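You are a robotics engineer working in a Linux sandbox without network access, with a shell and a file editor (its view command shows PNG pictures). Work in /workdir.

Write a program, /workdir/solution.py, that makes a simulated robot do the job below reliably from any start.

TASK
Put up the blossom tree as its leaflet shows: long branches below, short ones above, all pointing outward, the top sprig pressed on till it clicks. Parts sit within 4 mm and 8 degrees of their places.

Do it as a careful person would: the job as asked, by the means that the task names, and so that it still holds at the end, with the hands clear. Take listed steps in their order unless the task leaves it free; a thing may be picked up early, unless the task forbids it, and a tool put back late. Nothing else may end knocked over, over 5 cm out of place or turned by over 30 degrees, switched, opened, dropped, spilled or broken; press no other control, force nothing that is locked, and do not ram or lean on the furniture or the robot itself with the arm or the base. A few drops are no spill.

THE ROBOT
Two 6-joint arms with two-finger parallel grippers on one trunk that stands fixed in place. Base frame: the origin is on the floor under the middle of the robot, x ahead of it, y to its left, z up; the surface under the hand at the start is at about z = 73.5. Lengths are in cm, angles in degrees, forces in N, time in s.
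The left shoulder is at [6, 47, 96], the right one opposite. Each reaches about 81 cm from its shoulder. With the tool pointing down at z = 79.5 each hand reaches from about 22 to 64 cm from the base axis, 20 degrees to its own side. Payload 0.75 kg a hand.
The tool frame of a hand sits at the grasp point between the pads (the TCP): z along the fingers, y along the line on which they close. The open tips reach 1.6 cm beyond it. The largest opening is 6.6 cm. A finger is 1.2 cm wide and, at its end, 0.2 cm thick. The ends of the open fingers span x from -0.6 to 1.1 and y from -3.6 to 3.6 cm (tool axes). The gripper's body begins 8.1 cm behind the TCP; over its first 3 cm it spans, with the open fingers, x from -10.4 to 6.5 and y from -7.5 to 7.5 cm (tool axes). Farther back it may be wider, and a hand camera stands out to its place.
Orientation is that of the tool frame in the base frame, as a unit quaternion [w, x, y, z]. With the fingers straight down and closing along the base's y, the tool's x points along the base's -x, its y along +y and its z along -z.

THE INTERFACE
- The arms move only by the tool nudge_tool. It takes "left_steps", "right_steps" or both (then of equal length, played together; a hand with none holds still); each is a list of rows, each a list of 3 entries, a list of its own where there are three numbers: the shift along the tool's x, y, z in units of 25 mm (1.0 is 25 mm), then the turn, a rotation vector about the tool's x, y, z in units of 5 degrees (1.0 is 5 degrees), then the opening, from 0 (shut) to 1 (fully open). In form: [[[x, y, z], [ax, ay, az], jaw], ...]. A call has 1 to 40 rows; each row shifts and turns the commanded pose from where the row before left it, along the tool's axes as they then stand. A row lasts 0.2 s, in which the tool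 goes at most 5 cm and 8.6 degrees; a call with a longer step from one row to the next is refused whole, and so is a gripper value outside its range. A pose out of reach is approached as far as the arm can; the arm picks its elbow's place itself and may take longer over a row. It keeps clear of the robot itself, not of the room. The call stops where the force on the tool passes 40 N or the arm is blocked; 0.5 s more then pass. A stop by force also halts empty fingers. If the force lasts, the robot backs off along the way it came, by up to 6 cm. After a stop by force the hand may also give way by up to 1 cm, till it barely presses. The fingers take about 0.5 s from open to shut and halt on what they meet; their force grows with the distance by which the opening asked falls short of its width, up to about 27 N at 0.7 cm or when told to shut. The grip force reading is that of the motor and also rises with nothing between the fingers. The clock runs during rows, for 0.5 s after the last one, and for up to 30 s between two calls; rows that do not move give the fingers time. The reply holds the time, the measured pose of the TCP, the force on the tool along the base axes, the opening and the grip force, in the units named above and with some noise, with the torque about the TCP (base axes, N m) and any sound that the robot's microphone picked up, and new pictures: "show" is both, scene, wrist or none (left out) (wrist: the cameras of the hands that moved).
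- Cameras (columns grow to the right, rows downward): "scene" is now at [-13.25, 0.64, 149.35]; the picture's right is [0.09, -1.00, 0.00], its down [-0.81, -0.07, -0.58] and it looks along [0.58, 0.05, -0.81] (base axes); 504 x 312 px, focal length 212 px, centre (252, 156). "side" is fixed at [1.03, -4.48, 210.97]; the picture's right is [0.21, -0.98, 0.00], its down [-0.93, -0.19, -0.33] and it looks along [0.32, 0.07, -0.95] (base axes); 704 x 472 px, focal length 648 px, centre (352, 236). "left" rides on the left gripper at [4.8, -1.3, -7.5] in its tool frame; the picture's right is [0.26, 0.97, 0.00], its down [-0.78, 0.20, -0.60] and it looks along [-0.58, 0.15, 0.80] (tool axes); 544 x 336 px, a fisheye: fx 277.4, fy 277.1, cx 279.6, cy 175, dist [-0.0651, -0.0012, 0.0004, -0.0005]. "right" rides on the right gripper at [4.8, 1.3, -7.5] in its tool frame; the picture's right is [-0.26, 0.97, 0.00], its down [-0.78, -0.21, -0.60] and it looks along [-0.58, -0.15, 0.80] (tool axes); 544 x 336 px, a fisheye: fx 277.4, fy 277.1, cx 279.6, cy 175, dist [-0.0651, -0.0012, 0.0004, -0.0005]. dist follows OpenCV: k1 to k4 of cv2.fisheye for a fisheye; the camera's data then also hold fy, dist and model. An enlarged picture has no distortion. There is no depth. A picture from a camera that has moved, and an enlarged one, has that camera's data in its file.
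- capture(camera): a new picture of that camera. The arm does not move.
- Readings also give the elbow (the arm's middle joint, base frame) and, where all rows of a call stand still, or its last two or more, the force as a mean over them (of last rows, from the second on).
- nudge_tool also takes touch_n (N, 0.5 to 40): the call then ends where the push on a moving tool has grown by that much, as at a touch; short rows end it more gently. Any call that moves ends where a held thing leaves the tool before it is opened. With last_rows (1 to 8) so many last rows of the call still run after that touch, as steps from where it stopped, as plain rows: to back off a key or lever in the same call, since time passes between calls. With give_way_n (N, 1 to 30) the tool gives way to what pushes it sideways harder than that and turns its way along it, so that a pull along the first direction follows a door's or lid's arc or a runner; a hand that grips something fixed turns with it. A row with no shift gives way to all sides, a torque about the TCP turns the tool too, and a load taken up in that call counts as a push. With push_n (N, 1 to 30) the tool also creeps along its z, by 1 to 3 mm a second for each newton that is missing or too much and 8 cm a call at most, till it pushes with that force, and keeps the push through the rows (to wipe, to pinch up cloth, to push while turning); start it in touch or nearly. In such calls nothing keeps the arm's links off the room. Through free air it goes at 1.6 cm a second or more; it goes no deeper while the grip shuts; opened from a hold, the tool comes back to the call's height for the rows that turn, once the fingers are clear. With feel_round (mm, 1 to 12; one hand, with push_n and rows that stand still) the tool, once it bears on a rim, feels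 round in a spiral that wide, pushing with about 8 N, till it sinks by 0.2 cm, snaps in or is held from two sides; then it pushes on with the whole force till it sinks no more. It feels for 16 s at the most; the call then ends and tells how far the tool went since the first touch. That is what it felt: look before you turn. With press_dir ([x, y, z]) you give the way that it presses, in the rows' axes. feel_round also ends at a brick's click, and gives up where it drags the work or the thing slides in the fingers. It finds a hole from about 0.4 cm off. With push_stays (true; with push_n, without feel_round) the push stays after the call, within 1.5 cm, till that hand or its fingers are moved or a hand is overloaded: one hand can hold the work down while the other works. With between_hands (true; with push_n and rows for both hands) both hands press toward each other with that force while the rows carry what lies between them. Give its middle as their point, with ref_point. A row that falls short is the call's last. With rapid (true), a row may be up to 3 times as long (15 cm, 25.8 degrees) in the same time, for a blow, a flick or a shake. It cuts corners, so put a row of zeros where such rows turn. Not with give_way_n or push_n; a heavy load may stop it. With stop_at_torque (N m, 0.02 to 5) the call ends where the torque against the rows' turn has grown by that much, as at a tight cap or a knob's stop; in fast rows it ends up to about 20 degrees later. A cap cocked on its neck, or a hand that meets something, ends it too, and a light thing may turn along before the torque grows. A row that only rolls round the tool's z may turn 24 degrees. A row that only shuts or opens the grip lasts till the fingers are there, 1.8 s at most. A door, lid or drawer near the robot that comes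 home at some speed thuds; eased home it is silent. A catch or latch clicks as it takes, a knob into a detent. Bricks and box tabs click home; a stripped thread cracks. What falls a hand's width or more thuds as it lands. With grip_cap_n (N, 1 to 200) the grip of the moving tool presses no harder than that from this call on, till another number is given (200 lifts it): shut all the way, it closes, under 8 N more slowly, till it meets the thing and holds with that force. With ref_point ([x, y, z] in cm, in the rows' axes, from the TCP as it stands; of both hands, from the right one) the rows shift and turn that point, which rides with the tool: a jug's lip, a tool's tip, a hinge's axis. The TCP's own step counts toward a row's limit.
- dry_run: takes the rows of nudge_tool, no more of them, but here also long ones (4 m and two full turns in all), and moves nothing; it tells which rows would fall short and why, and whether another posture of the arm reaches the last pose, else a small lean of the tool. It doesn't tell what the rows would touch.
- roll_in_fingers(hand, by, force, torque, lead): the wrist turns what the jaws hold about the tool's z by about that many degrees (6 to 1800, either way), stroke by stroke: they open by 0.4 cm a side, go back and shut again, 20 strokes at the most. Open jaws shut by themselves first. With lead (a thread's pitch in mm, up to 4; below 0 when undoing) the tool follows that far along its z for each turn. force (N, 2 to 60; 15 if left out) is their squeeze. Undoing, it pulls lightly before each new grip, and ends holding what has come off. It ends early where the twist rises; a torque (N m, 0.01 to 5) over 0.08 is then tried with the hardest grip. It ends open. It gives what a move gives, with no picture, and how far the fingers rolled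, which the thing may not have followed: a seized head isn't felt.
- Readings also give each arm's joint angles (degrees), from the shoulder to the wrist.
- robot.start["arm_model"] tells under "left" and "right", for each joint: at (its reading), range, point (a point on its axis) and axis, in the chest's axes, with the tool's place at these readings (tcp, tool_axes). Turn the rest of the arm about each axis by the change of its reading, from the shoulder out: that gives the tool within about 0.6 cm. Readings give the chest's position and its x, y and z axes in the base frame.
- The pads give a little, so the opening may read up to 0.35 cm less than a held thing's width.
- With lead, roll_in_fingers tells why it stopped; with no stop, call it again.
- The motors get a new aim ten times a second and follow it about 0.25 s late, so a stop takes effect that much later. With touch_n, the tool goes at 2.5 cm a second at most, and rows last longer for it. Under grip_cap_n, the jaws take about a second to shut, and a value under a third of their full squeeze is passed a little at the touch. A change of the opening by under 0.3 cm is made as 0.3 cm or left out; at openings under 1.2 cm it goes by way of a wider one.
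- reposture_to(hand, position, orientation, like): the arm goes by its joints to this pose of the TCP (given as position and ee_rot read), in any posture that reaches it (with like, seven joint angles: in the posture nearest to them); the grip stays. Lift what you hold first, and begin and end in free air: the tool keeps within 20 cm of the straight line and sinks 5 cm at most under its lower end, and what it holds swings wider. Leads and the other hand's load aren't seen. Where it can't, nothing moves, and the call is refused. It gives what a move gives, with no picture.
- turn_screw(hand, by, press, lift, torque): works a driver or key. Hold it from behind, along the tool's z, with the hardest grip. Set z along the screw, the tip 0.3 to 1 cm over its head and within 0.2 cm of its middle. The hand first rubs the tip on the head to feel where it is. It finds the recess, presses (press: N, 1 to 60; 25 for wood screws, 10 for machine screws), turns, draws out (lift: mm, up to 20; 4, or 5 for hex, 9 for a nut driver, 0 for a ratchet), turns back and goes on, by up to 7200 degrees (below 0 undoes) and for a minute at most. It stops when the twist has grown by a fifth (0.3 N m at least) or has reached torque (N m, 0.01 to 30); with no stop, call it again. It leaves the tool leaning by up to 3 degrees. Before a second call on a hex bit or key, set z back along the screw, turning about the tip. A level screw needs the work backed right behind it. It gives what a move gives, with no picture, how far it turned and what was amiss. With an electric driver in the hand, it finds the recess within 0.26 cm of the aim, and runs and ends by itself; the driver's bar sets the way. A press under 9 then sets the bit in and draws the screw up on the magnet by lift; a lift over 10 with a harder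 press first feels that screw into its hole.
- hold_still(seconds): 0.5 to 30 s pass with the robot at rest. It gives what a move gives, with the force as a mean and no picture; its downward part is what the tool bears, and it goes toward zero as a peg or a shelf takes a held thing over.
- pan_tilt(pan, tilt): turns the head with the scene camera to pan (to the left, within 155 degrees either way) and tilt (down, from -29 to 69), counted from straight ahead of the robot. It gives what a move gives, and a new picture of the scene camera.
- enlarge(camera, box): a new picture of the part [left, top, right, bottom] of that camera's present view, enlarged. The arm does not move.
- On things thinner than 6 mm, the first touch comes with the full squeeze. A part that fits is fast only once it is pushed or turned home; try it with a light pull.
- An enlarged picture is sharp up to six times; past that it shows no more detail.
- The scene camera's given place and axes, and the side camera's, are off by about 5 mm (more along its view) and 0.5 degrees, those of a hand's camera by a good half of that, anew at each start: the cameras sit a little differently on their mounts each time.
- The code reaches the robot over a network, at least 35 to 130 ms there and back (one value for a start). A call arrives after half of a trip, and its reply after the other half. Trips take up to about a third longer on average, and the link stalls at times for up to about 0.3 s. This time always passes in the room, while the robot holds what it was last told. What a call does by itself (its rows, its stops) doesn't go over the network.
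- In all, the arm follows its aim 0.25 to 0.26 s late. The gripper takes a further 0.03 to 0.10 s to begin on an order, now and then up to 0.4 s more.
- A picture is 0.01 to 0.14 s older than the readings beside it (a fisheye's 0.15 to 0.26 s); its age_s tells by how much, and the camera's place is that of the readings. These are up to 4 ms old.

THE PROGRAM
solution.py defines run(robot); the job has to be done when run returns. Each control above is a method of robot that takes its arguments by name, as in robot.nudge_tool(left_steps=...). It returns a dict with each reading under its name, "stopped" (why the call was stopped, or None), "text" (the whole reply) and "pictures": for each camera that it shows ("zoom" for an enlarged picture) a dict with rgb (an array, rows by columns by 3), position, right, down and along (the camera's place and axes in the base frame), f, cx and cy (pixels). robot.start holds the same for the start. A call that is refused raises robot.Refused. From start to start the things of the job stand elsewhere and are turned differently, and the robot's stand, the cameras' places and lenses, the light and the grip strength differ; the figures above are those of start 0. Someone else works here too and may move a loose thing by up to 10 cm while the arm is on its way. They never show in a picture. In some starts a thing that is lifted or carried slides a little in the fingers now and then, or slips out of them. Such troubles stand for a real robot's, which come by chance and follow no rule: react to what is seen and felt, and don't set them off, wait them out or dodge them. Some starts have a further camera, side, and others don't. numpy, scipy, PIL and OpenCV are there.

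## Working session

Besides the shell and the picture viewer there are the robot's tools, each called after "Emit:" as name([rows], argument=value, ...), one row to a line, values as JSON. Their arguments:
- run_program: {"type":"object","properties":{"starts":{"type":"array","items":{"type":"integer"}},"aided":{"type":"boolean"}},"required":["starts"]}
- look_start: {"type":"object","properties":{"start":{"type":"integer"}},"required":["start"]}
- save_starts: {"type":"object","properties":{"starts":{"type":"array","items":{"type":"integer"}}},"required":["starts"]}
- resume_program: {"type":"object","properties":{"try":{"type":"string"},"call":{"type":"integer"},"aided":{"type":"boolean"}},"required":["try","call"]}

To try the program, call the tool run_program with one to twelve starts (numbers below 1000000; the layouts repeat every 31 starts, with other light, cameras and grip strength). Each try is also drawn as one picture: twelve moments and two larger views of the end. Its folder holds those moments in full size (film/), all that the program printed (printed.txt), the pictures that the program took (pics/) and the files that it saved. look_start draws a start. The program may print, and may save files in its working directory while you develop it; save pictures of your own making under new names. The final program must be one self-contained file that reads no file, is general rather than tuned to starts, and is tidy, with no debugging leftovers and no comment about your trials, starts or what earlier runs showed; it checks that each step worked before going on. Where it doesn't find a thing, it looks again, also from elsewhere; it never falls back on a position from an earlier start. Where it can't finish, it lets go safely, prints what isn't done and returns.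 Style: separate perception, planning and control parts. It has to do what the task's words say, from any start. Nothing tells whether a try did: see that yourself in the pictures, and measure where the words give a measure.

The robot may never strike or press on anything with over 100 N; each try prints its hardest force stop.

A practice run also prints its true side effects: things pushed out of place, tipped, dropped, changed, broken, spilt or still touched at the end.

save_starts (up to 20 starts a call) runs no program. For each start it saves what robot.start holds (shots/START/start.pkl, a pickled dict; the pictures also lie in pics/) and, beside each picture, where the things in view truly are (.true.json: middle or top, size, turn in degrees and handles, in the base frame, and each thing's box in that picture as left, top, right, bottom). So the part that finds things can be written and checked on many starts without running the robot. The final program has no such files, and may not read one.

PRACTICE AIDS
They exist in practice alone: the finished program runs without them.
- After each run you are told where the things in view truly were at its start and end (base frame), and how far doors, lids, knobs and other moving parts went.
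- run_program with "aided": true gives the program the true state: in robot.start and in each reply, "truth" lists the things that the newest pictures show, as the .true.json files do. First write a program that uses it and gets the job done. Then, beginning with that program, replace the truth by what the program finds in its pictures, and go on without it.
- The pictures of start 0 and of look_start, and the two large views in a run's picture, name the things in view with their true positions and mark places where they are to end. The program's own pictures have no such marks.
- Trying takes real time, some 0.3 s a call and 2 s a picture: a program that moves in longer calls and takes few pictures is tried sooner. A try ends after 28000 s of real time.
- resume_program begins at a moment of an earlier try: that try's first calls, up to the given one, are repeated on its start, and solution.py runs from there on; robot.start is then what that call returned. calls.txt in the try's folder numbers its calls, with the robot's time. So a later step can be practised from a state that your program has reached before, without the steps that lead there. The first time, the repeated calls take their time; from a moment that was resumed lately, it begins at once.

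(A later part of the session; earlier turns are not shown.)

```bash
cd /workdir && cat src/n_job.py src/m_skills.py
```

```text
from m_skills import *

MOST_STEPS, MOST_SETBACKS, MOST_SEARCHES, MOST_RECOUNTS = 150, 30, 4, 2
TALLEST = BOARD_TOP + 9.5
SEARCH_SPOTS = [(0, 0), (2, -19), (2, 19), (-22, -17), (-22, 17), (-22, 0), (-24, -36), (-24, 36), (0, -38), (0, 38)]


class Impasse(Exception):
    """The job can't be finished."""


class Job(Skills):
    """Keeps the picture of the room up to date, and builds the tree in the leaflet's order."""

    def __init__(self, robot):
        super().__init__(robot)
        self.uncalibrated, self.sightings = list(HANDS), dict.fromkeys(HANDS, 0)
        self.surveyed, self.searches, self.recounts = False, 0, 0

    def nearer_hand(self, point):
        """The free hand that is best placed to look at a point."""
        return min((hand for hand in HANDS if not self.room.load(hand)), key=lambda hand: norm(point - SHOULDER[hand]))

    def stand_clear(self):
        """Take both hands out of the scene camera's view; one with a load waits over an open spot."""
        room = self.room
        if load := room.held():
            self.squeeze(load)
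            load.sure = False
            if self.emptied(load.hand):
                room.belief.hand_to(load, None, room.joints)
                if load is room.trunk or not room.lodging(load):
                    room.forget(load)
        hands = sorted(HANDS, key=lambda hand: bool(room.load(hand)))
        for hand in hands:
            self.retreat(hand)
        for hand in sorted(hands, key=lambda hand: (bool(room.load(hand)), -self.reach(hand).gap(room.posture(hand), 8.0))):
            if room.load(hand):
                self.go(hand, self.planner.waiting_place(room.load(hand)))
            else:
                self.park(hand)

    def update(self, views):
        """Find, in a far view, what isn't known."""
        room, eyes = self.room, self.eyes
        for body, find in ((room.pot, eyes.find_pot), (room.trunk, eyes.find_trunk)):
            if not room.known(body):
                find(views)
        room.book()
        eyes.find_parts(views)

    def survey(self):
        """Look over the whole table with the scene camera, and check what is known against it."""
        room, eyes = self.room, self.eyes
        eyes.turn_head(*RANDOM.uniform(-4, 4, 2) * ("scene" in eyes.lenses))
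        views = [eyes.panorama()]
        eyes.find_board(views[0])
        if not room.known(room.board):
            raise Setback("the board can't be made out")
        for body in (room.pot, room.trunk):
            if room.known(body) and not body.hand:
                before = room.place(body)
                if eyes.track(views, {body: 2 * STANDING}) or eyes.presence(views, body) > -1:
                    body.sure = body.sure and apart(before, room.place(body))[0] < 0.7
                else:
                    room.forget(body)
        self.update(views)
        if room.known(room.trunk):
            eyes.check_tree(views)
        self.surveyed = True

    def calibrate(self):
        """Learn the arms' offsets from views of the trunk and the pot."""
        room = self.room
        targets = [body for body in (room.trunk, room.trunk, room.trunk, room.pot, room.trunk) if room.known(body)]
        for hand in self.uncalibrated[:] if targets else ():
            used, lost = [], 0
            for body in 2 * targets:
                if self.sightings[hand] < 5 and self.face(hand, self.marks(body), used, distance=(22, 30), above=TALLEST):
                    seen = self.eyes.track(self.picture([hand], body), {body: 0.2 * STANDING})
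                    self.sightings[hand], lost = self.sightings[hand] + seen, 0 if seen else lost + 1
                    if lost == 2:
                        raise Setback(f"the {body.model.name} is not where it was")
            if self.sightings[hand] < 3:
                raise Setback(f"the {hand} hand's camera has seen too little")
            self.uncalibrated.remove(hand)
            self.park(hand)

    def inspect(self, body):
        """Take two close views of a loose thing, or of the place where it was."""
        room, centre, used, views = self.room, self.room.middle(body), [], []
        nearer, marks = self.nearer_hand(centre), np.r_[self.marks(body), apply(room.place(body), [body.model.heart] * 2) + 3 * UP]
        for hand in (nearer, nearer, OTHER[nearer], OTHER[nearer]):
            if len(views) < 2 and self.face(hand, marks, used, distance=(19, 28), above=TALLEST):
                views += self.shoot([hand], centre, 11 if body is room.trunk else 9)
        if body is room.trunk and views:
            if not self.eyes.track(views, {body: spread(0.3, 3)}):
                self.eyes.find_trunk(views)
            body.sure = room.known(body)
        elif len(views) == 2:
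            self.eyes.find_parts(views, centre)
        room.book()

    def take_stock(self):
        """Look closely at each loose thing that isn't known for sure; it takes both hands, free and calibrated."""
        room, visited = self.room, []
        while not self.uncalibrated and not room.held():
            bodies = room.loose() + [room.trunk] * (room.known(room.trunk) and not room.planted)
            doubtful = [body for body in bodies if not body.sure and sum(norm(spot - room.middle(body)) < 4 for spot in visited) < 3]
            if not doubtful:
                return
            body = min(doubtful, key=lambda body: room.middle(body)[1])
            visited.append(room.middle(body))
            self.inspect(body)

    def search(self, kinds):
        """Go over the table with the hands' cameras till these kinds of things are all there."""
        room = self.room
        if self.searches == MOST_SEARCHES:
            raise Impasse("not found: " + ", ".join(model.name for model in kinds))
        self.searches, self.surveyed = self.searches + 1, False
        for x, y in SEARCH_SPOTS:
            centre = apply(room.place(room.board), [x, y, 2])
            hand = self.nearer_hand(centre)
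            if self.face(hand, centre + circle(8, 0, 6), [], distance=(32, 42), rise=(50, 89)) and (views := self.shoot([hand], centre, 17)):
                self.update(views)
                self.take_stock()
            if not kinds & room.missing():
                return
        for part in room.loose():
            part.sure = False

    def deliver(self, body):
        """Bring a held part a step nearer to its place; one that has no way there is laid down."""
        room, planner = self.room, self.planner
        body.failures += 1
        if body.model is not room.due() or body.failures > 4:
            return self.lay_down(body)
        if not body.sure:
            self.measure(body)
        seats = planner.seats(body.model)
        cost, seat, q = (np.inf, None, None) if body.grasp.rough else planner.best_put(body, seats)
        if cost > HAND_OVER:
            takes = planner.takes(body, planner.outlook(body.model, seats, [body]))
            for k in np.argsort(takes)[:6]:
                grasp = grasps_for(body.model).each[k]
                if takes[k] + 0.5 < min(cost, 2 * DETOUR) and (meeting := planner.meeting(body, grasp)):
                    return self.hand_over(body, grasp, *meeting)
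        return self.insert(body, seat, q) if np.isfinite(cost) else self.lay_down(body)

    def advance(self):
        """Take the next step."""
        room = self.room
        self.calibrate()
        self.take_stock()
        missing, lodged = room.missing(), next((body for body in [room.trunk] + room.parts if room.lodging(body)), None)
        if missing & {POT, TRUNK}:
            self.search(missing & {POT, TRUNK})
        elif room.held():
            self.deliver(room.held())
        elif lodged and lodged.sure:
            self.push_in(self.planner.firm_pick(lodged))
        elif lodged:
            self.revisit(lodged, self.nearer_hand(room.middle(lodged)))
        elif room.due() in missing or missing and not self.searches:
            self.search(missing)
        elif room.due():
            self.take_next()

    def take_next(self):
        room, planner = self.room, self.planner
        pick, aside = planner.next_pick()
        if not pick.body:
            raise Setback(f"no {room.due().name} can be got at")
        if pick.stroke is not None:
            planner.pokes_left, self.surveyed = planner.pokes_left - 1, False
            return self.poke(pick)
        if aside and pick.body is room.trunk:
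            planner.slides_left -= 1
            return self.slide_tree(pick, planner.slide.leg)
        self.pick_up(pick)
        if aside:
            self.lay_down(pick.body)

    def finished(self):
        """Whether the tree stands complete; a part that still lies about casts doubt on those of its kind on the tree."""
        room = self.room
        if room.due() or not room.parts or self.recounts == MOST_RECOUNTS:
            return not room.due()
        self.recounts += 1
        self.take_stock()
        for index in list(room.mounted):
            if any(part.sure and part.model is PLACES[index][0] for part in room.parts):
                room.doubt(index)
        return False

    def work(self):
        """Go on until a fresh look shows the tree standing; after a setback, stand clear and look again."""
        room, setbacks = self.room, 0
        for _ in range(MOST_STEPS):
            try:
                if not (self.surveyed and room.due()):
                    if room.known(room.board):
                        self.stand_clear()
                    self.survey()
                    if self.finished():
                        return
                self.advance()
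            except Setback as setback:
                print(f"Setback: {setback}.")
                setbacks, self.surveyed = setbacks + 1, False
                if setbacks == MOST_SETBACKS:
                    break
        raise Impasse("too many attempts")

    def give_up(self):
        """Lay down what is held, take the hands away, and tell what isn't done."""
        room = self.room
        for hand in HANDS if room.known(room.board) else ():
            with suppress(Setback):
                if room.load(hand):
                    self.lay_down(room.load(hand))
                self.retreat(hand)
                self.park(hand)
        undone = ["trunk"] * (not room.planted) + [model.name for index, (model, _) in enumerate(PLACES) if index not in room.mounted]
        print("Not mounted:", ", ".join(undone))


def run(robot):
    job = Job(robot)
    try:
        job.swing_aside()
        job.work()
        print("The tree stands, and the sprig has clicked on.")
    except (Impasse, Setback) as reason:
        print(f"Giving up: {reason}.")
        job.give_up()
from l_plan import *

PARKED = {hand: inverse(hand, frame([30, 46 * SIDE[hand], 110], [0.2, 0, -1], [-1, 0, 0]))[0] for hand in HANDS}
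IN_HAND, SLID = spread(0.1, 1.5), spread([0.6, 0.6, 0.05], [0.3, 0.3, 3])
PRESS_FORCES = (5, 9, 13, 17, 21, 25, 29)


def grip_force(model, grasp):
    """Blossoms, and the sprig's thin cap, are held lightly."""
    return LIGHT_GRIP if grasp.rough or model is SPRIG else FULL_GRIP


class Moves:
    """Moves the arms through the room, and the hands' cameras to where they see."""

    def __init__(self, robot):
        self.room = Room()
        self.robot = Link(robot, self.room)
        self.arms = {hand: Arm(self.robot, self.room, hand) for hand in HANDS}
        self.eyes, self.planner = Eyes(self.robot, self.room), Planner(self.room)

    def reach(self, hand, opening=0.0):
        room, load, bounds = self.room, self.room.load(hand), None
        span, A = room.belief.span(("joints", hand)), np.zeros((6, len(room.belief.cov)))
        A[:, span] = jacobian(hand, room.posture(hand), room.tool(hand)[:3, 3])
        margin = np.clip(2 * room.belief.doubt(A)[0] - 1.5, 0, 3)
        if load:
            middle, edge = apply(room.belief.value[load], [load.model.shape.middle]), room.place(room.board)[0, 3] - BOARD_HALF[0]
            load, bounds = carry(room.belief.value[load], load.model.shape.balls), lambda T: apply(T, middle)[..., 0, 0] - edge + SAFE_GAP
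        return Reach(hand, room.obstacles(hand), max(opening, room.openings[hand]), load, bounds, margin)

    def in_the_way(self, hand, postures):
        """Whether the other arm stands too near to these postures."""
        room, load = self.room, self.room.load(hand)
        load = load and carry(room.belief.value[load], load.model.shape.balls)
        return Reach(hand, room.limbs([OTHER[hand]]), FULL_OPENING, load).gap(np.array(postures), 5.0).min() < 3

    def route(self, hand, q, opening=0.0):
        arm = self.arms[hand]
        if arm.adrift:
            arm.anchor()
        return self.reach(hand, opening).route(arm.q, q)

    def run(self, hand, path, rest=1):
        """Follow a route; an arm that stalls on the way, as it may with a straight wrist, sets out anew."""
        arm, loaded, goal = self.arms[hand], self.room.load(hand), path[-1]
        for _ in range(3):
            arm.follow(path, 0.7 if loaded else 1.0, rest, corners=True)
            self.room.belief.loosen(("joints", hand), np.full(6, np.radians(0.05) * min(travel(path[0], goal) / 30, 1)))
            if self.emptied(hand):
                raise Setback(f"the {loaded.model.name} has slipped out of the {hand} hand")
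            if apart(arm.tool, forward(hand, goal))[0] < 2 and np.abs(arm.q - goal).max() < 0.3:
                return
            arm.adrift = True
            if abs(arm.q[4]) > 0.1 or not (path := self.route(hand, goal, arm.asked)):
                break
        raise Setback(f"the {hand} arm did not get where it was sent")

    def emptied(self, hand):
        return self.room.load(hand) and self.room.openings[hand] < 0.25

    def go(self, hand, q, opening=0.0, also=()):
        """Bring an arm to a posture; the other one is parked first if it stands in the way of it, or of the postures to come."""
        idle = not self.room.load(OTHER[hand])
        path = None if idle and self.in_the_way(hand, [q, *also]) else self.route(hand, q, opening)
        if path is None and idle:
            self.park(OTHER[hand])
            path = self.route(hand, q, opening)
        if path is None:
            raise Setback(f"the {hand} arm finds no free way")
        self.run(hand, path)

    def park(self, hand):
        if travel(self.arms[hand].q, PARKED[hand]) > 5:
            path = self.route(hand, PARKED[hand])
            if path is None:
                raise Setback(f"the {hand} arm finds no way back")
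            self.run(hand, path)

    def swing_aside(self):
        """Raise both hands from where they start, and swing them out of the view."""
        for hand, arm in self.arms.items():
            arm.anchor()
            raised = nearest_posture(hand, shift(z=max(0, 108 - arm.tool[2, 3])) @ arm.tool, arm.q)
            arm.follow([arm.q, raised, PARKED[hand]], corners=True)

    def retreat(self, hand):
        """Take a hand straight out of a tight spot: upward with a load, else the way its fingers point."""
< truncated lines 326-334 >
...(arm.q):
                arm.follow(paths[gains.argmax()], free=False)

    def face(self, hand, points, used, **options):
        """Bring a hand's camera to where it sees the points from a new side, which is added to those used."""
        room, arm = self.room, self.arms[hand]
        reach = self.reach(hand, FULL_OPENING)
        for q in reach.viewpoints(arm.q, points, room.obstacles(hand), used, **options):
            path = self.route(hand, q, FULL_OPENING)
            if path:
                arm.asked = FULL_OPENING if reach.gap(arm.q) > 1 else arm.asked
                self.run(hand, path, rest=2)
                used.append(unit(self.eyes.eye(hand)[:3, 3] - points.mean(0)))
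                return True
        return False

    def marks(self, body):
        return apply(self.room.place(body), LANDMARKS[body.model.name])

    def shoot(self, cameras, centre, radius):
        return [view for camera in cameras for view in self.eyes.shoot(camera, centre, radius)]

    def picture(self, cameras, body):
        shape = body.model.shape
        return self.shoot(cameras, self.room.middle(body), 0.5 * (shape.high - shape.low).max() + 2.5)


class Skills(Moves):
    """Picks parts up, passes them from hand to hand, lays them down, and sets them in."""

    def come_up(self, hand, body, grasp, q):
        """Go to a posture a little way off a thing, and come up to it under the camera's eye."""
        room, arm, pads = self.room, self.arms[hand], apply(inv(grasp.tool), grasp.point)
        arm.asked = grasp.width + PLAY
        self.go(hand, q, arm.asked, [nearest_posture(hand, room.place(body) @ grasp.tool, q)])
        views = self.picture([hand] + [body.hand] * bool(body.hand), body)
        if not self.eyes.track(views, {body: spread(0.2, 1.5)}) and max(self.eyes.presence(views, body, paint) for paint in (None, "bloom")) < 0.5:
            raise Setback(f"the {body.model.name} is not where it was")
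        goal = room.place(body) @ grasp.tool
        far, angle = apart(arm.tool, goal @ shift(z=-BACK), pads)
        if far > 1.5 or angle > 12:
            raise Setback(f"the {body.model.name} has moved")
        arm.slide(goal @ shift(z=-2.4))
        arm.settle(goal @ shift(z=-2.4), -goal[:3, 2], pads, 0.2)
        arm.slide(goal, free=False, slack=0.8)

    def poke(self, pick):
        """Push a lying part along with the fingertips; where it really ends has to be seen afterwards."""
        arm, body = self.arms[pick.hand], pick.body
        body.sure = False
        self.come_up(pick.hand, body, pick.grasp, pick.posture)
        arm.slide(pose(p=pick.stroke) @ arm.tool, 0.4, free=False, slack=2.0)
        self.room.belief.put(body, pick.end, spread([2, 2, 0.3], [10, 10, 25]))
        arm.slide(arm.tool @ shift(z=-BACK), 1.0, free=False, slack=2.0)

    def fetch(self, hand, body, grasp, q, gently=False):
        """Come up to a thing and shut the fingers on it."""
        room, arm = self.room, self.arms[hand]
        self.come_up(hand, body, grasp, q)
        held = arm.grip(0, LIGHT_GRIP if gently else grip_force(body.model, grasp))
        widest = max(grasp.width, KNOB_WIDTH - 0.2) + 0.25 if gently else grasp.width + 0.6
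        if not (0.4 < held if grasp.rough else 0.45 * grasp.width < held < widest):
            self.let_go(hand, grasp)
            raise Setback(f"the fingers missed the {body.model.name}")
        if not body.hand:
            room.belief.value[body] = pose(p=-arm.tool[:3, 1] * apply(inv(arm.tool) @ room.place(body), grasp.point)[1]) @ room.place(body)
        room.belief.hand_to(body, hand, room.joints)
        room.belief.loosen(body, spread(0.3, 8) if grasp.rough else spread(0.15, 4), grasp.point)
        body.grasp, body.failures = grasp, 0

    def let_go(self, hand, grasp):
        arm = self.arms[hand]
        if body := self.room.load(hand):
            self.room.belief.hand_to(body, None, self.room.joints)
        arm.grip(grasp.width + PLAY)
        arm.slide(arm.tool @ shift(z=-BACK), 1.0, free=False, slack=2.0)

    def squeeze(self, body):
        self.arms[body.hand].grip(0, grip_force(body.model, body.grasp))

    def draw_out(self, body):
        """Ease a lightly held peg out of its hole; held off its axis it would wedge, so then it is rocked on the way."""
        room, hand, name = self.room, body.hand, body.model.name
        arm, start, axis = self.arms[hand], room.place(body), unit(np.cross(UP, body.grasp.point)) * (norm(body.grasp.point[:2]) > 0.5)
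        sway = 0.25 * norm(axis) * unit((arm.tool[:3, 3] - SHOULDER[hand]) * [1, 1, 0])
        try:
            for heights in np.linspace(0, DEPTH[name] + 1.4, 121 if axis.any() else 11)[1:].reshape(5, -1):
                phases = 2 * np.pi * np.linspace(0, 1, len(heights) + 1)[1:]
                rocked = [moved(np.eye(4), np.r_[height * UP, axis * np.radians(2 + 3 * np.sin(2 * phase))], TIPS[name] + UP)
                          for height, phase in zip(heights, phases)]
                tools = [pose(p=sway * np.sin(3 * phase)) @ start @ T @ inv(room.belief.value[body]) for T, phase in zip(rocked, phases)]
                arm.glide(along(hand, arm.q, tools), tools[-1], 1.3, free=False)
            self.squeeze(body)
            self.measure(body)
            if room.plugged(body):
                raise Setback(f"the {name} sticks in its hole")
        except Setback:
            if room.plugged(body):
                arm.relax()
                body.sure = False
                self.let_go(hand, body.grasp)
            raise

    def pick_up(self, pick):
        arm, body, plugged = self.arms[pick.hand], pick.body, self.room.plugged(pick.body)
        self.planner.misses.append(self.room.middle(body))
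        body.sure = False
        self.fetch(pick.hand, body, pick.grasp, pick.posture, gently=plugged)
        if plugged:
            self.draw_out(body)
        else:
            arm.slide(shift(z=LIFT) @ arm.tool, 0.8, rest=2, free=False, slack=1.5)
            self.measure(body)
        self.planner.misses.pop()

    def measure(self, body):
        """Learn how a part lies in the hand: with that hand's camera, and with the other's if that is not enough."""
        hand, used = body.hand, []
        for attempt in range(4):
            if self.emptied(hand):
                break
            helped = attempt > 0 and self.face(OTHER[hand], self.marks(body), used, rise=(0, 80))
            if attempt > 0 and not helped:
                self.go(hand, self.planner.waiting_place(body))
            body.sure = self.eyes.track(self.picture([OTHER[hand]] * helped + [hand, "scene"], body), {body: IN_HAND})
            if body.sure:
                return
        raise Setback(f"the {body.model.name} can't be made out in the hand")

    def hand_over(self, body, grasp, offered, poised):
        giver, taker, given = body.hand, OTHER[body.hand], body.grasp
        self.go(giver, offered)
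        self.fetch(taker, body, grasp, nearest_posture(taker, self.room.place(body) @ grasp.tool @ shift(z=-BACK), poised))
        body.sure = False
        self.let_go(giver, given)
        if not self.eyes.track(self.picture([giver, taker, "scene"], body), {body: 2 * IN_HAND}):
            self.measure(body)
        body.sure = True

    def lay_down(self, body):
        room, hand = self.room, body.hand
        self.go(hand, self.planner.resting_place(body))
        self.eyes.track(self.picture([hand, "scene"], body), {body: IN_HAND})
        arm, fingers = self.arms[hand], carry(room.tool(hand), gripper(body.grasp.width + PLAY).balls)
        drop = min(room.floor_gap(body.model, room.place(body)[None])[0], (fingers[:, 2] - fingers[:, 3]).min() - BOARD_TOP)
        arm.slide(shift(z=-drop) @ arm.tool, free=False, slack=LIFT)
        body.sure = False
        self.let_go(hand, body.grasp)

    def slide_tree(self, pick, move):
        """Slide the pot over the board, holding it by the trunk; the soft arm trails, and is led on by as much."""
        room, arm = self.room, self.arms[pick.hand]
        seat, height = inv(room.place(room.pot)) @ room.place(room.trunk), room.place(room.pot)[2, 3]
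        self.fetch(pick.hand, room.trunk, pick.grasp, pick.posture)
        try:
            goal = move @ arm.tool
            arm.slide(goal, 0.4, free=False, slack=4.0)
            arm.slide(pose(p=(goal - arm.tool)[:3, 3] * [0.8, 0.8, 0]) @ goal, 0.4, free=False, slack=6.0)
        finally:
            arm.relax()
            self.let_go(pick.hand, pick.grasp)
            pot = room.place(room.trunk) @ inv(seat)
            room.belief.put(room.pot, upright([[*pot[:2, 3], height, yaw_of(pot)]])[0], SLID)
            room.belief.tie(room.trunk, room.pot, seat, STANDING)
        if not self.eyes.track(self.picture([pick.hand, "scene"], room.trunk), dict.fromkeys([room.trunk, room.pot], STANDING)):
            raise Setback("the tree is not where it was slid to")

    def over(self, body, seat, height):
        """The tool pose that holds a part at that height over its seat."""
        return self.room.place(self.room.host(body.model)) @ seat @ shift(z=height) @ inv(self.room.belief.value[body])

    def offset(self, body, seat):
        """Where a part's tip is, from where it will be once the part is seated."""
        tip = TIPS[body.model.name]
        return apply(inv(self.room.place(self.room.host(body.model)) @ seat) @ self.room.place(body), tip) - tip

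    def mouth(self, body, seat):
        return apply(self.room.place(self.room.host(body.model)) @ seat, TIPS[body.model.name]) + DEPTH[body.model.name] * UP

    def compare(self, body, seat):
        """Look at a part and its seat together, with all cameras; True if both were seen."""
        views = self.shoot([*HANDS, "scene"], self.mouth(body, seat) + UP, 10 if body.model is TRUNK else 6.5)
        if body.hand is None:
            return self.eyes.track_in_seat(views, body, seat)
        return self.eyes.track(views, {body: IN_HAND, self.room.host(body.model): STANDING})

    def attend(self, watcher, body, seat):
        """Move a hand's camera about until a part and its seat are seen together."""
        mouth = self.mouth(body, seat)
        points, used = mouth + np.outer([-0.8, 0.2, 1.2, 2.2, 3.2][body.model is TRUNK:], UP), [unit(self.eyes.eye(OTHER[watcher])[:3, 3] - mouth)]
        for _ in range(3):
            self.face(watcher, points, used, distance=(14, 22), rise=(10, 50))
            if self.compare(body, seat):
                return
        raise Setback(f"the {body.model.name} and its seat can't be made out together")

    def enter(self, body, seat):
        """From over its seat, lower a part's tip into the mouth; True if it went in."""
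        arm, depth = self.arms[body.hand], DEPTH[body.model.name]
        high = self.over(body, seat, depth + 0.7)
        far, angle = apart(arm.tool, high)
        if far > 2.5 or angle > 12:
            raise Setback(f"the {body.model.name} or its seat has moved")
        arm.slide(high, 0.4, slack=2.0)
        if not self.compare(body, seat):
            self.attend(OTHER[body.hand], body, seat)
        low = self.over(body, seat, depth + 0.3)
        arm.slide(low, 0.4, slack=2.0)
        arm.settle(low, UP, apply(self.room.belief.value[body], TIPS[body.model.name]), 0.07)
        for deep in (0.7, 1.2):
            arm.slide(self.over(body, seat, depth - deep), 0.3, rest=2, free=False, slack=2.0)
            self.compare(body, seat)
            if self.inside(body, seat, 0.3, 0.35) or not self.inside(body, seat, 0.1, 0.2):
                break
        return self.inside(body, seat, 0.3, 0.35)

    def inside(self, body, seat, deep, wide):
        """Whether a part's tip is that deep under the mouth of its seat, and within that distance of its axis."""
        offset = self.offset(body, seat)
        return offset[2] < DEPTH[body.model.name] - deep and norm(offset[:2]) < wide

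    def push_home(self, body, seat):
        for height in (-0.15, -0.4, -0.7):
            self.arms[body.hand].slide(self.over(body, seat, height), 0.3, rest=2, free=False, slack=3.0)
            if self.offset(body, seat)[2] < 0.2:
                return
            self.compare(body, seat)

    def press(self, body, seat):
        """Press the sprig down, harder step by step and keeping it straight, till it clicks."""
        arm, goal, lean = self.arms[body.hand], self.over(body, seat, 0), np.zeros(6)
        tip = self.room.place(body)[:3, 3]
        for force in PRESS_FORCES:
            sunk = -self.offset(body, seat)[2]
            if self.room.clicked or sunk > 0.7:
                break
            if force > LIGHT_GRIP:
                arm.grip(0, 1.2 * force)
            straight = nearest_posture(body.hand, shift(z=-sunk) @ goal, arm.q)
            lean += 0.7 * (straight - arm.q)
            arm.follow([arm.q, straight + lean], rest=3, free=False, force=(tip, -force * UP))
        arm.relax((tip, -2 * UP))

    def fix(self, body, seat):
        """Bring a part that has entered its seat home, let go of it, and see that it sits."""
        room, hand = self.room, body.hand
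        try:
            self.push_home(body, seat)
            if body.model is SPRIG and self.inside(body, seat, 0.6, 0.4):
                self.press(body, seat)
        finally:
            if self.inside(body, seat, 0.6, 0.8):
                body.sure, body.failures = False, 0
                self.let_go(hand, body.grasp)
        if body.hand:
            raise Setback(f"the {body.model.name} does not go down")
        if not self.compare(body, seat):
            self.attend(OTHER[hand], body, seat)
        body.sure = True
        room.book()
        if room.lodging(body):
            raise Setback(f"the {body.model.name} is not home yet")

    def revisit(self, body, watcher):
        """See whether, and how deep, a part sits in the seat where it was last."""
        try:
            self.attend(watcher, body, self.room.lodging(body).seat)
        except Setback:
            body.failures += 1
            if body.failures > 2:
                self.room.forget(body)
            raise
        body.sure = True
        self.room.book()

    def push_in(self, pick):
        """Grip a part that stands out of its seat, and bring it home."""
        seat = self.room.lodging(pick.body).seat
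        pick.body.sure = False
        self.fetch(pick.hand, pick.body, pick.grasp, pick.posture)
        self.fix(pick.body, seat)

    def insert(self, body, seat, q):
        """Set a part into its seat, while the other hand's camera looks on."""
        self.go(body.hand, q, also=[nearest_posture(body.hand, self.over(body, seat, 0), q)])
        self.attend(OTHER[body.hand], body, seat)
        self.room.clicked = False
        if not any(self.enter(body, seat) for _ in range(4)):
            raise Setback(f"the {body.model.name} does not go in")
        self.fix(body, seat)
```

```bash
cd /workdir && awk '/^\[5(2[0-9]|3[0-9]|4[0-9]|5[0-9]|6[0-9])/' runs/034_start106/log.txt | cut -c1-230 | head -90; ls runs/034_start106 runs/034_start106/ov | head -40
```

```text
[523 903s]   obs l:sh 11/12 r:sh 11/11 s:sh 0/0 l:tr 42/52 r:tr 47/61 s:tr 0/0 -> short 0.04cm 0.2d  trunk 0.06cm 0.7d 
[523 903s]   offset [-0.02  0.01  1.46] [ 0.1  0.4 -0.4] F [1.3, -1.9, 2.7]
[523 903s]  fix short 
[529 909s]   obs l:tr 36/49 r:tr 51/63 s:tr 4/6 -> trunk 0.01cm 0.7d 
[529 909s]   obs l:sh 11/12 r:sh 7/7 s:sh 5/6 -> short 0.10cm 1.4d 
[529 909s]   offset [-0.03 -0.01  0.02] [-0.3  1.4  0.1] F None
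[529 909s] ---- step short cpu 176
[529 909s] seats [0.]
[529 909s] pick_up short right site2 cost 12.6
[529 909s]  park left
[533 932s]  obs r:sh 10/12 -> short 0.26cm 1.3d 
[534 934s]  settle 0.19 0.3d -> 0.19 0.3d in 0
[535 935s]  slide come_up [ 0.05 -0.08  0.06] 0.5d F [-1.3, -1.6, 2.3]
[536 938s]  shut right 1.65 11.1
[538 941s]  SETBACK the fingers missed the short
[538 941s] stand_clear
[538 941s]  retreat left
[538 941s]  retreat right
[538 941s]  park left
[538 941s]  park right
[540 952s] survey
[547 953s]  obs s:po 70/97 -> pot 0.08cm 0.1d 
[547 953s]  obs s:tr 68/103 -> trunk 0.05cm 0.2d 
[547 953s]  parts sh[ 44 -21]/2? sure 1 of 2
[547 953s] ---- step short cpu 180
[547 953s] inspect short
[551 962s]  parts sh[ 44 -21]/1 sure 2 of 2
[551 962s] seats [0.]
[551 962s] pick_up short right site2 cost 13.8
[551 962s]  park left
[554 979s]  obs r:sh 11/12 -> short 0.17cm 1.2d 
[555 980s]  settle 0.13 0.5d -> 0.13 0.5d in 0
[556 982s]  slide come_up [-0.05  0.04 -0.08] 0.2d F [-1.0, 0.6, 1.7]
[557 985s]  shut right 1.71 11.1
[559 988s]  SETBACK the fingers missed the short
[559 988s] stand_clear
[559 988s]  retreat left
[559 988s]  retreat right
[559 988s]  park left
[559 988s]  park right
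[561 1000s] survey
[568 1002s]  obs s:po 72/100 -> pot 0.09cm 0.1d 
[568 1002s]  obs s:tr 69/104 -> trunk 0.04cm 0.1d 
[568 1002s]  parts sh[ 44 -21]/1? sure 1 of 2
[568 1002s] ---- step short cpu 189
[568 1002s] inspect short
runs/034_start106:
calls.txt
ck
cmds.pkl
dump
film
film.png
log.txt
ov
pics
printed.txt
solution.py

runs/034_start106/ov:
0011_parts.jpg
0011_pot.jpg
0011_trunk.jpg
0013_trunk.jpg
0015_trunk.jpg
0017_trunk.jpg
0019_pot.jpg
0021_trunk.jpg
0024_trunk.jpg
0026_trunk.jpg
0028_trunk.jpg
0030_pot.jpg
0032_trunk.jpg
0037_parts.jpg
0041_parts.jpg
0045_parts.jpg
0049_trunk.jpg
0053_parts.jpg
0057_parts.jpg
0061_parts.jpg
0065_parts.jpg
0069_parts.jpg
0071_trunk.jpg
0077_trunk.jpg
0083_trunk_pot.jpg
0087_trunk_pot.jpg
```

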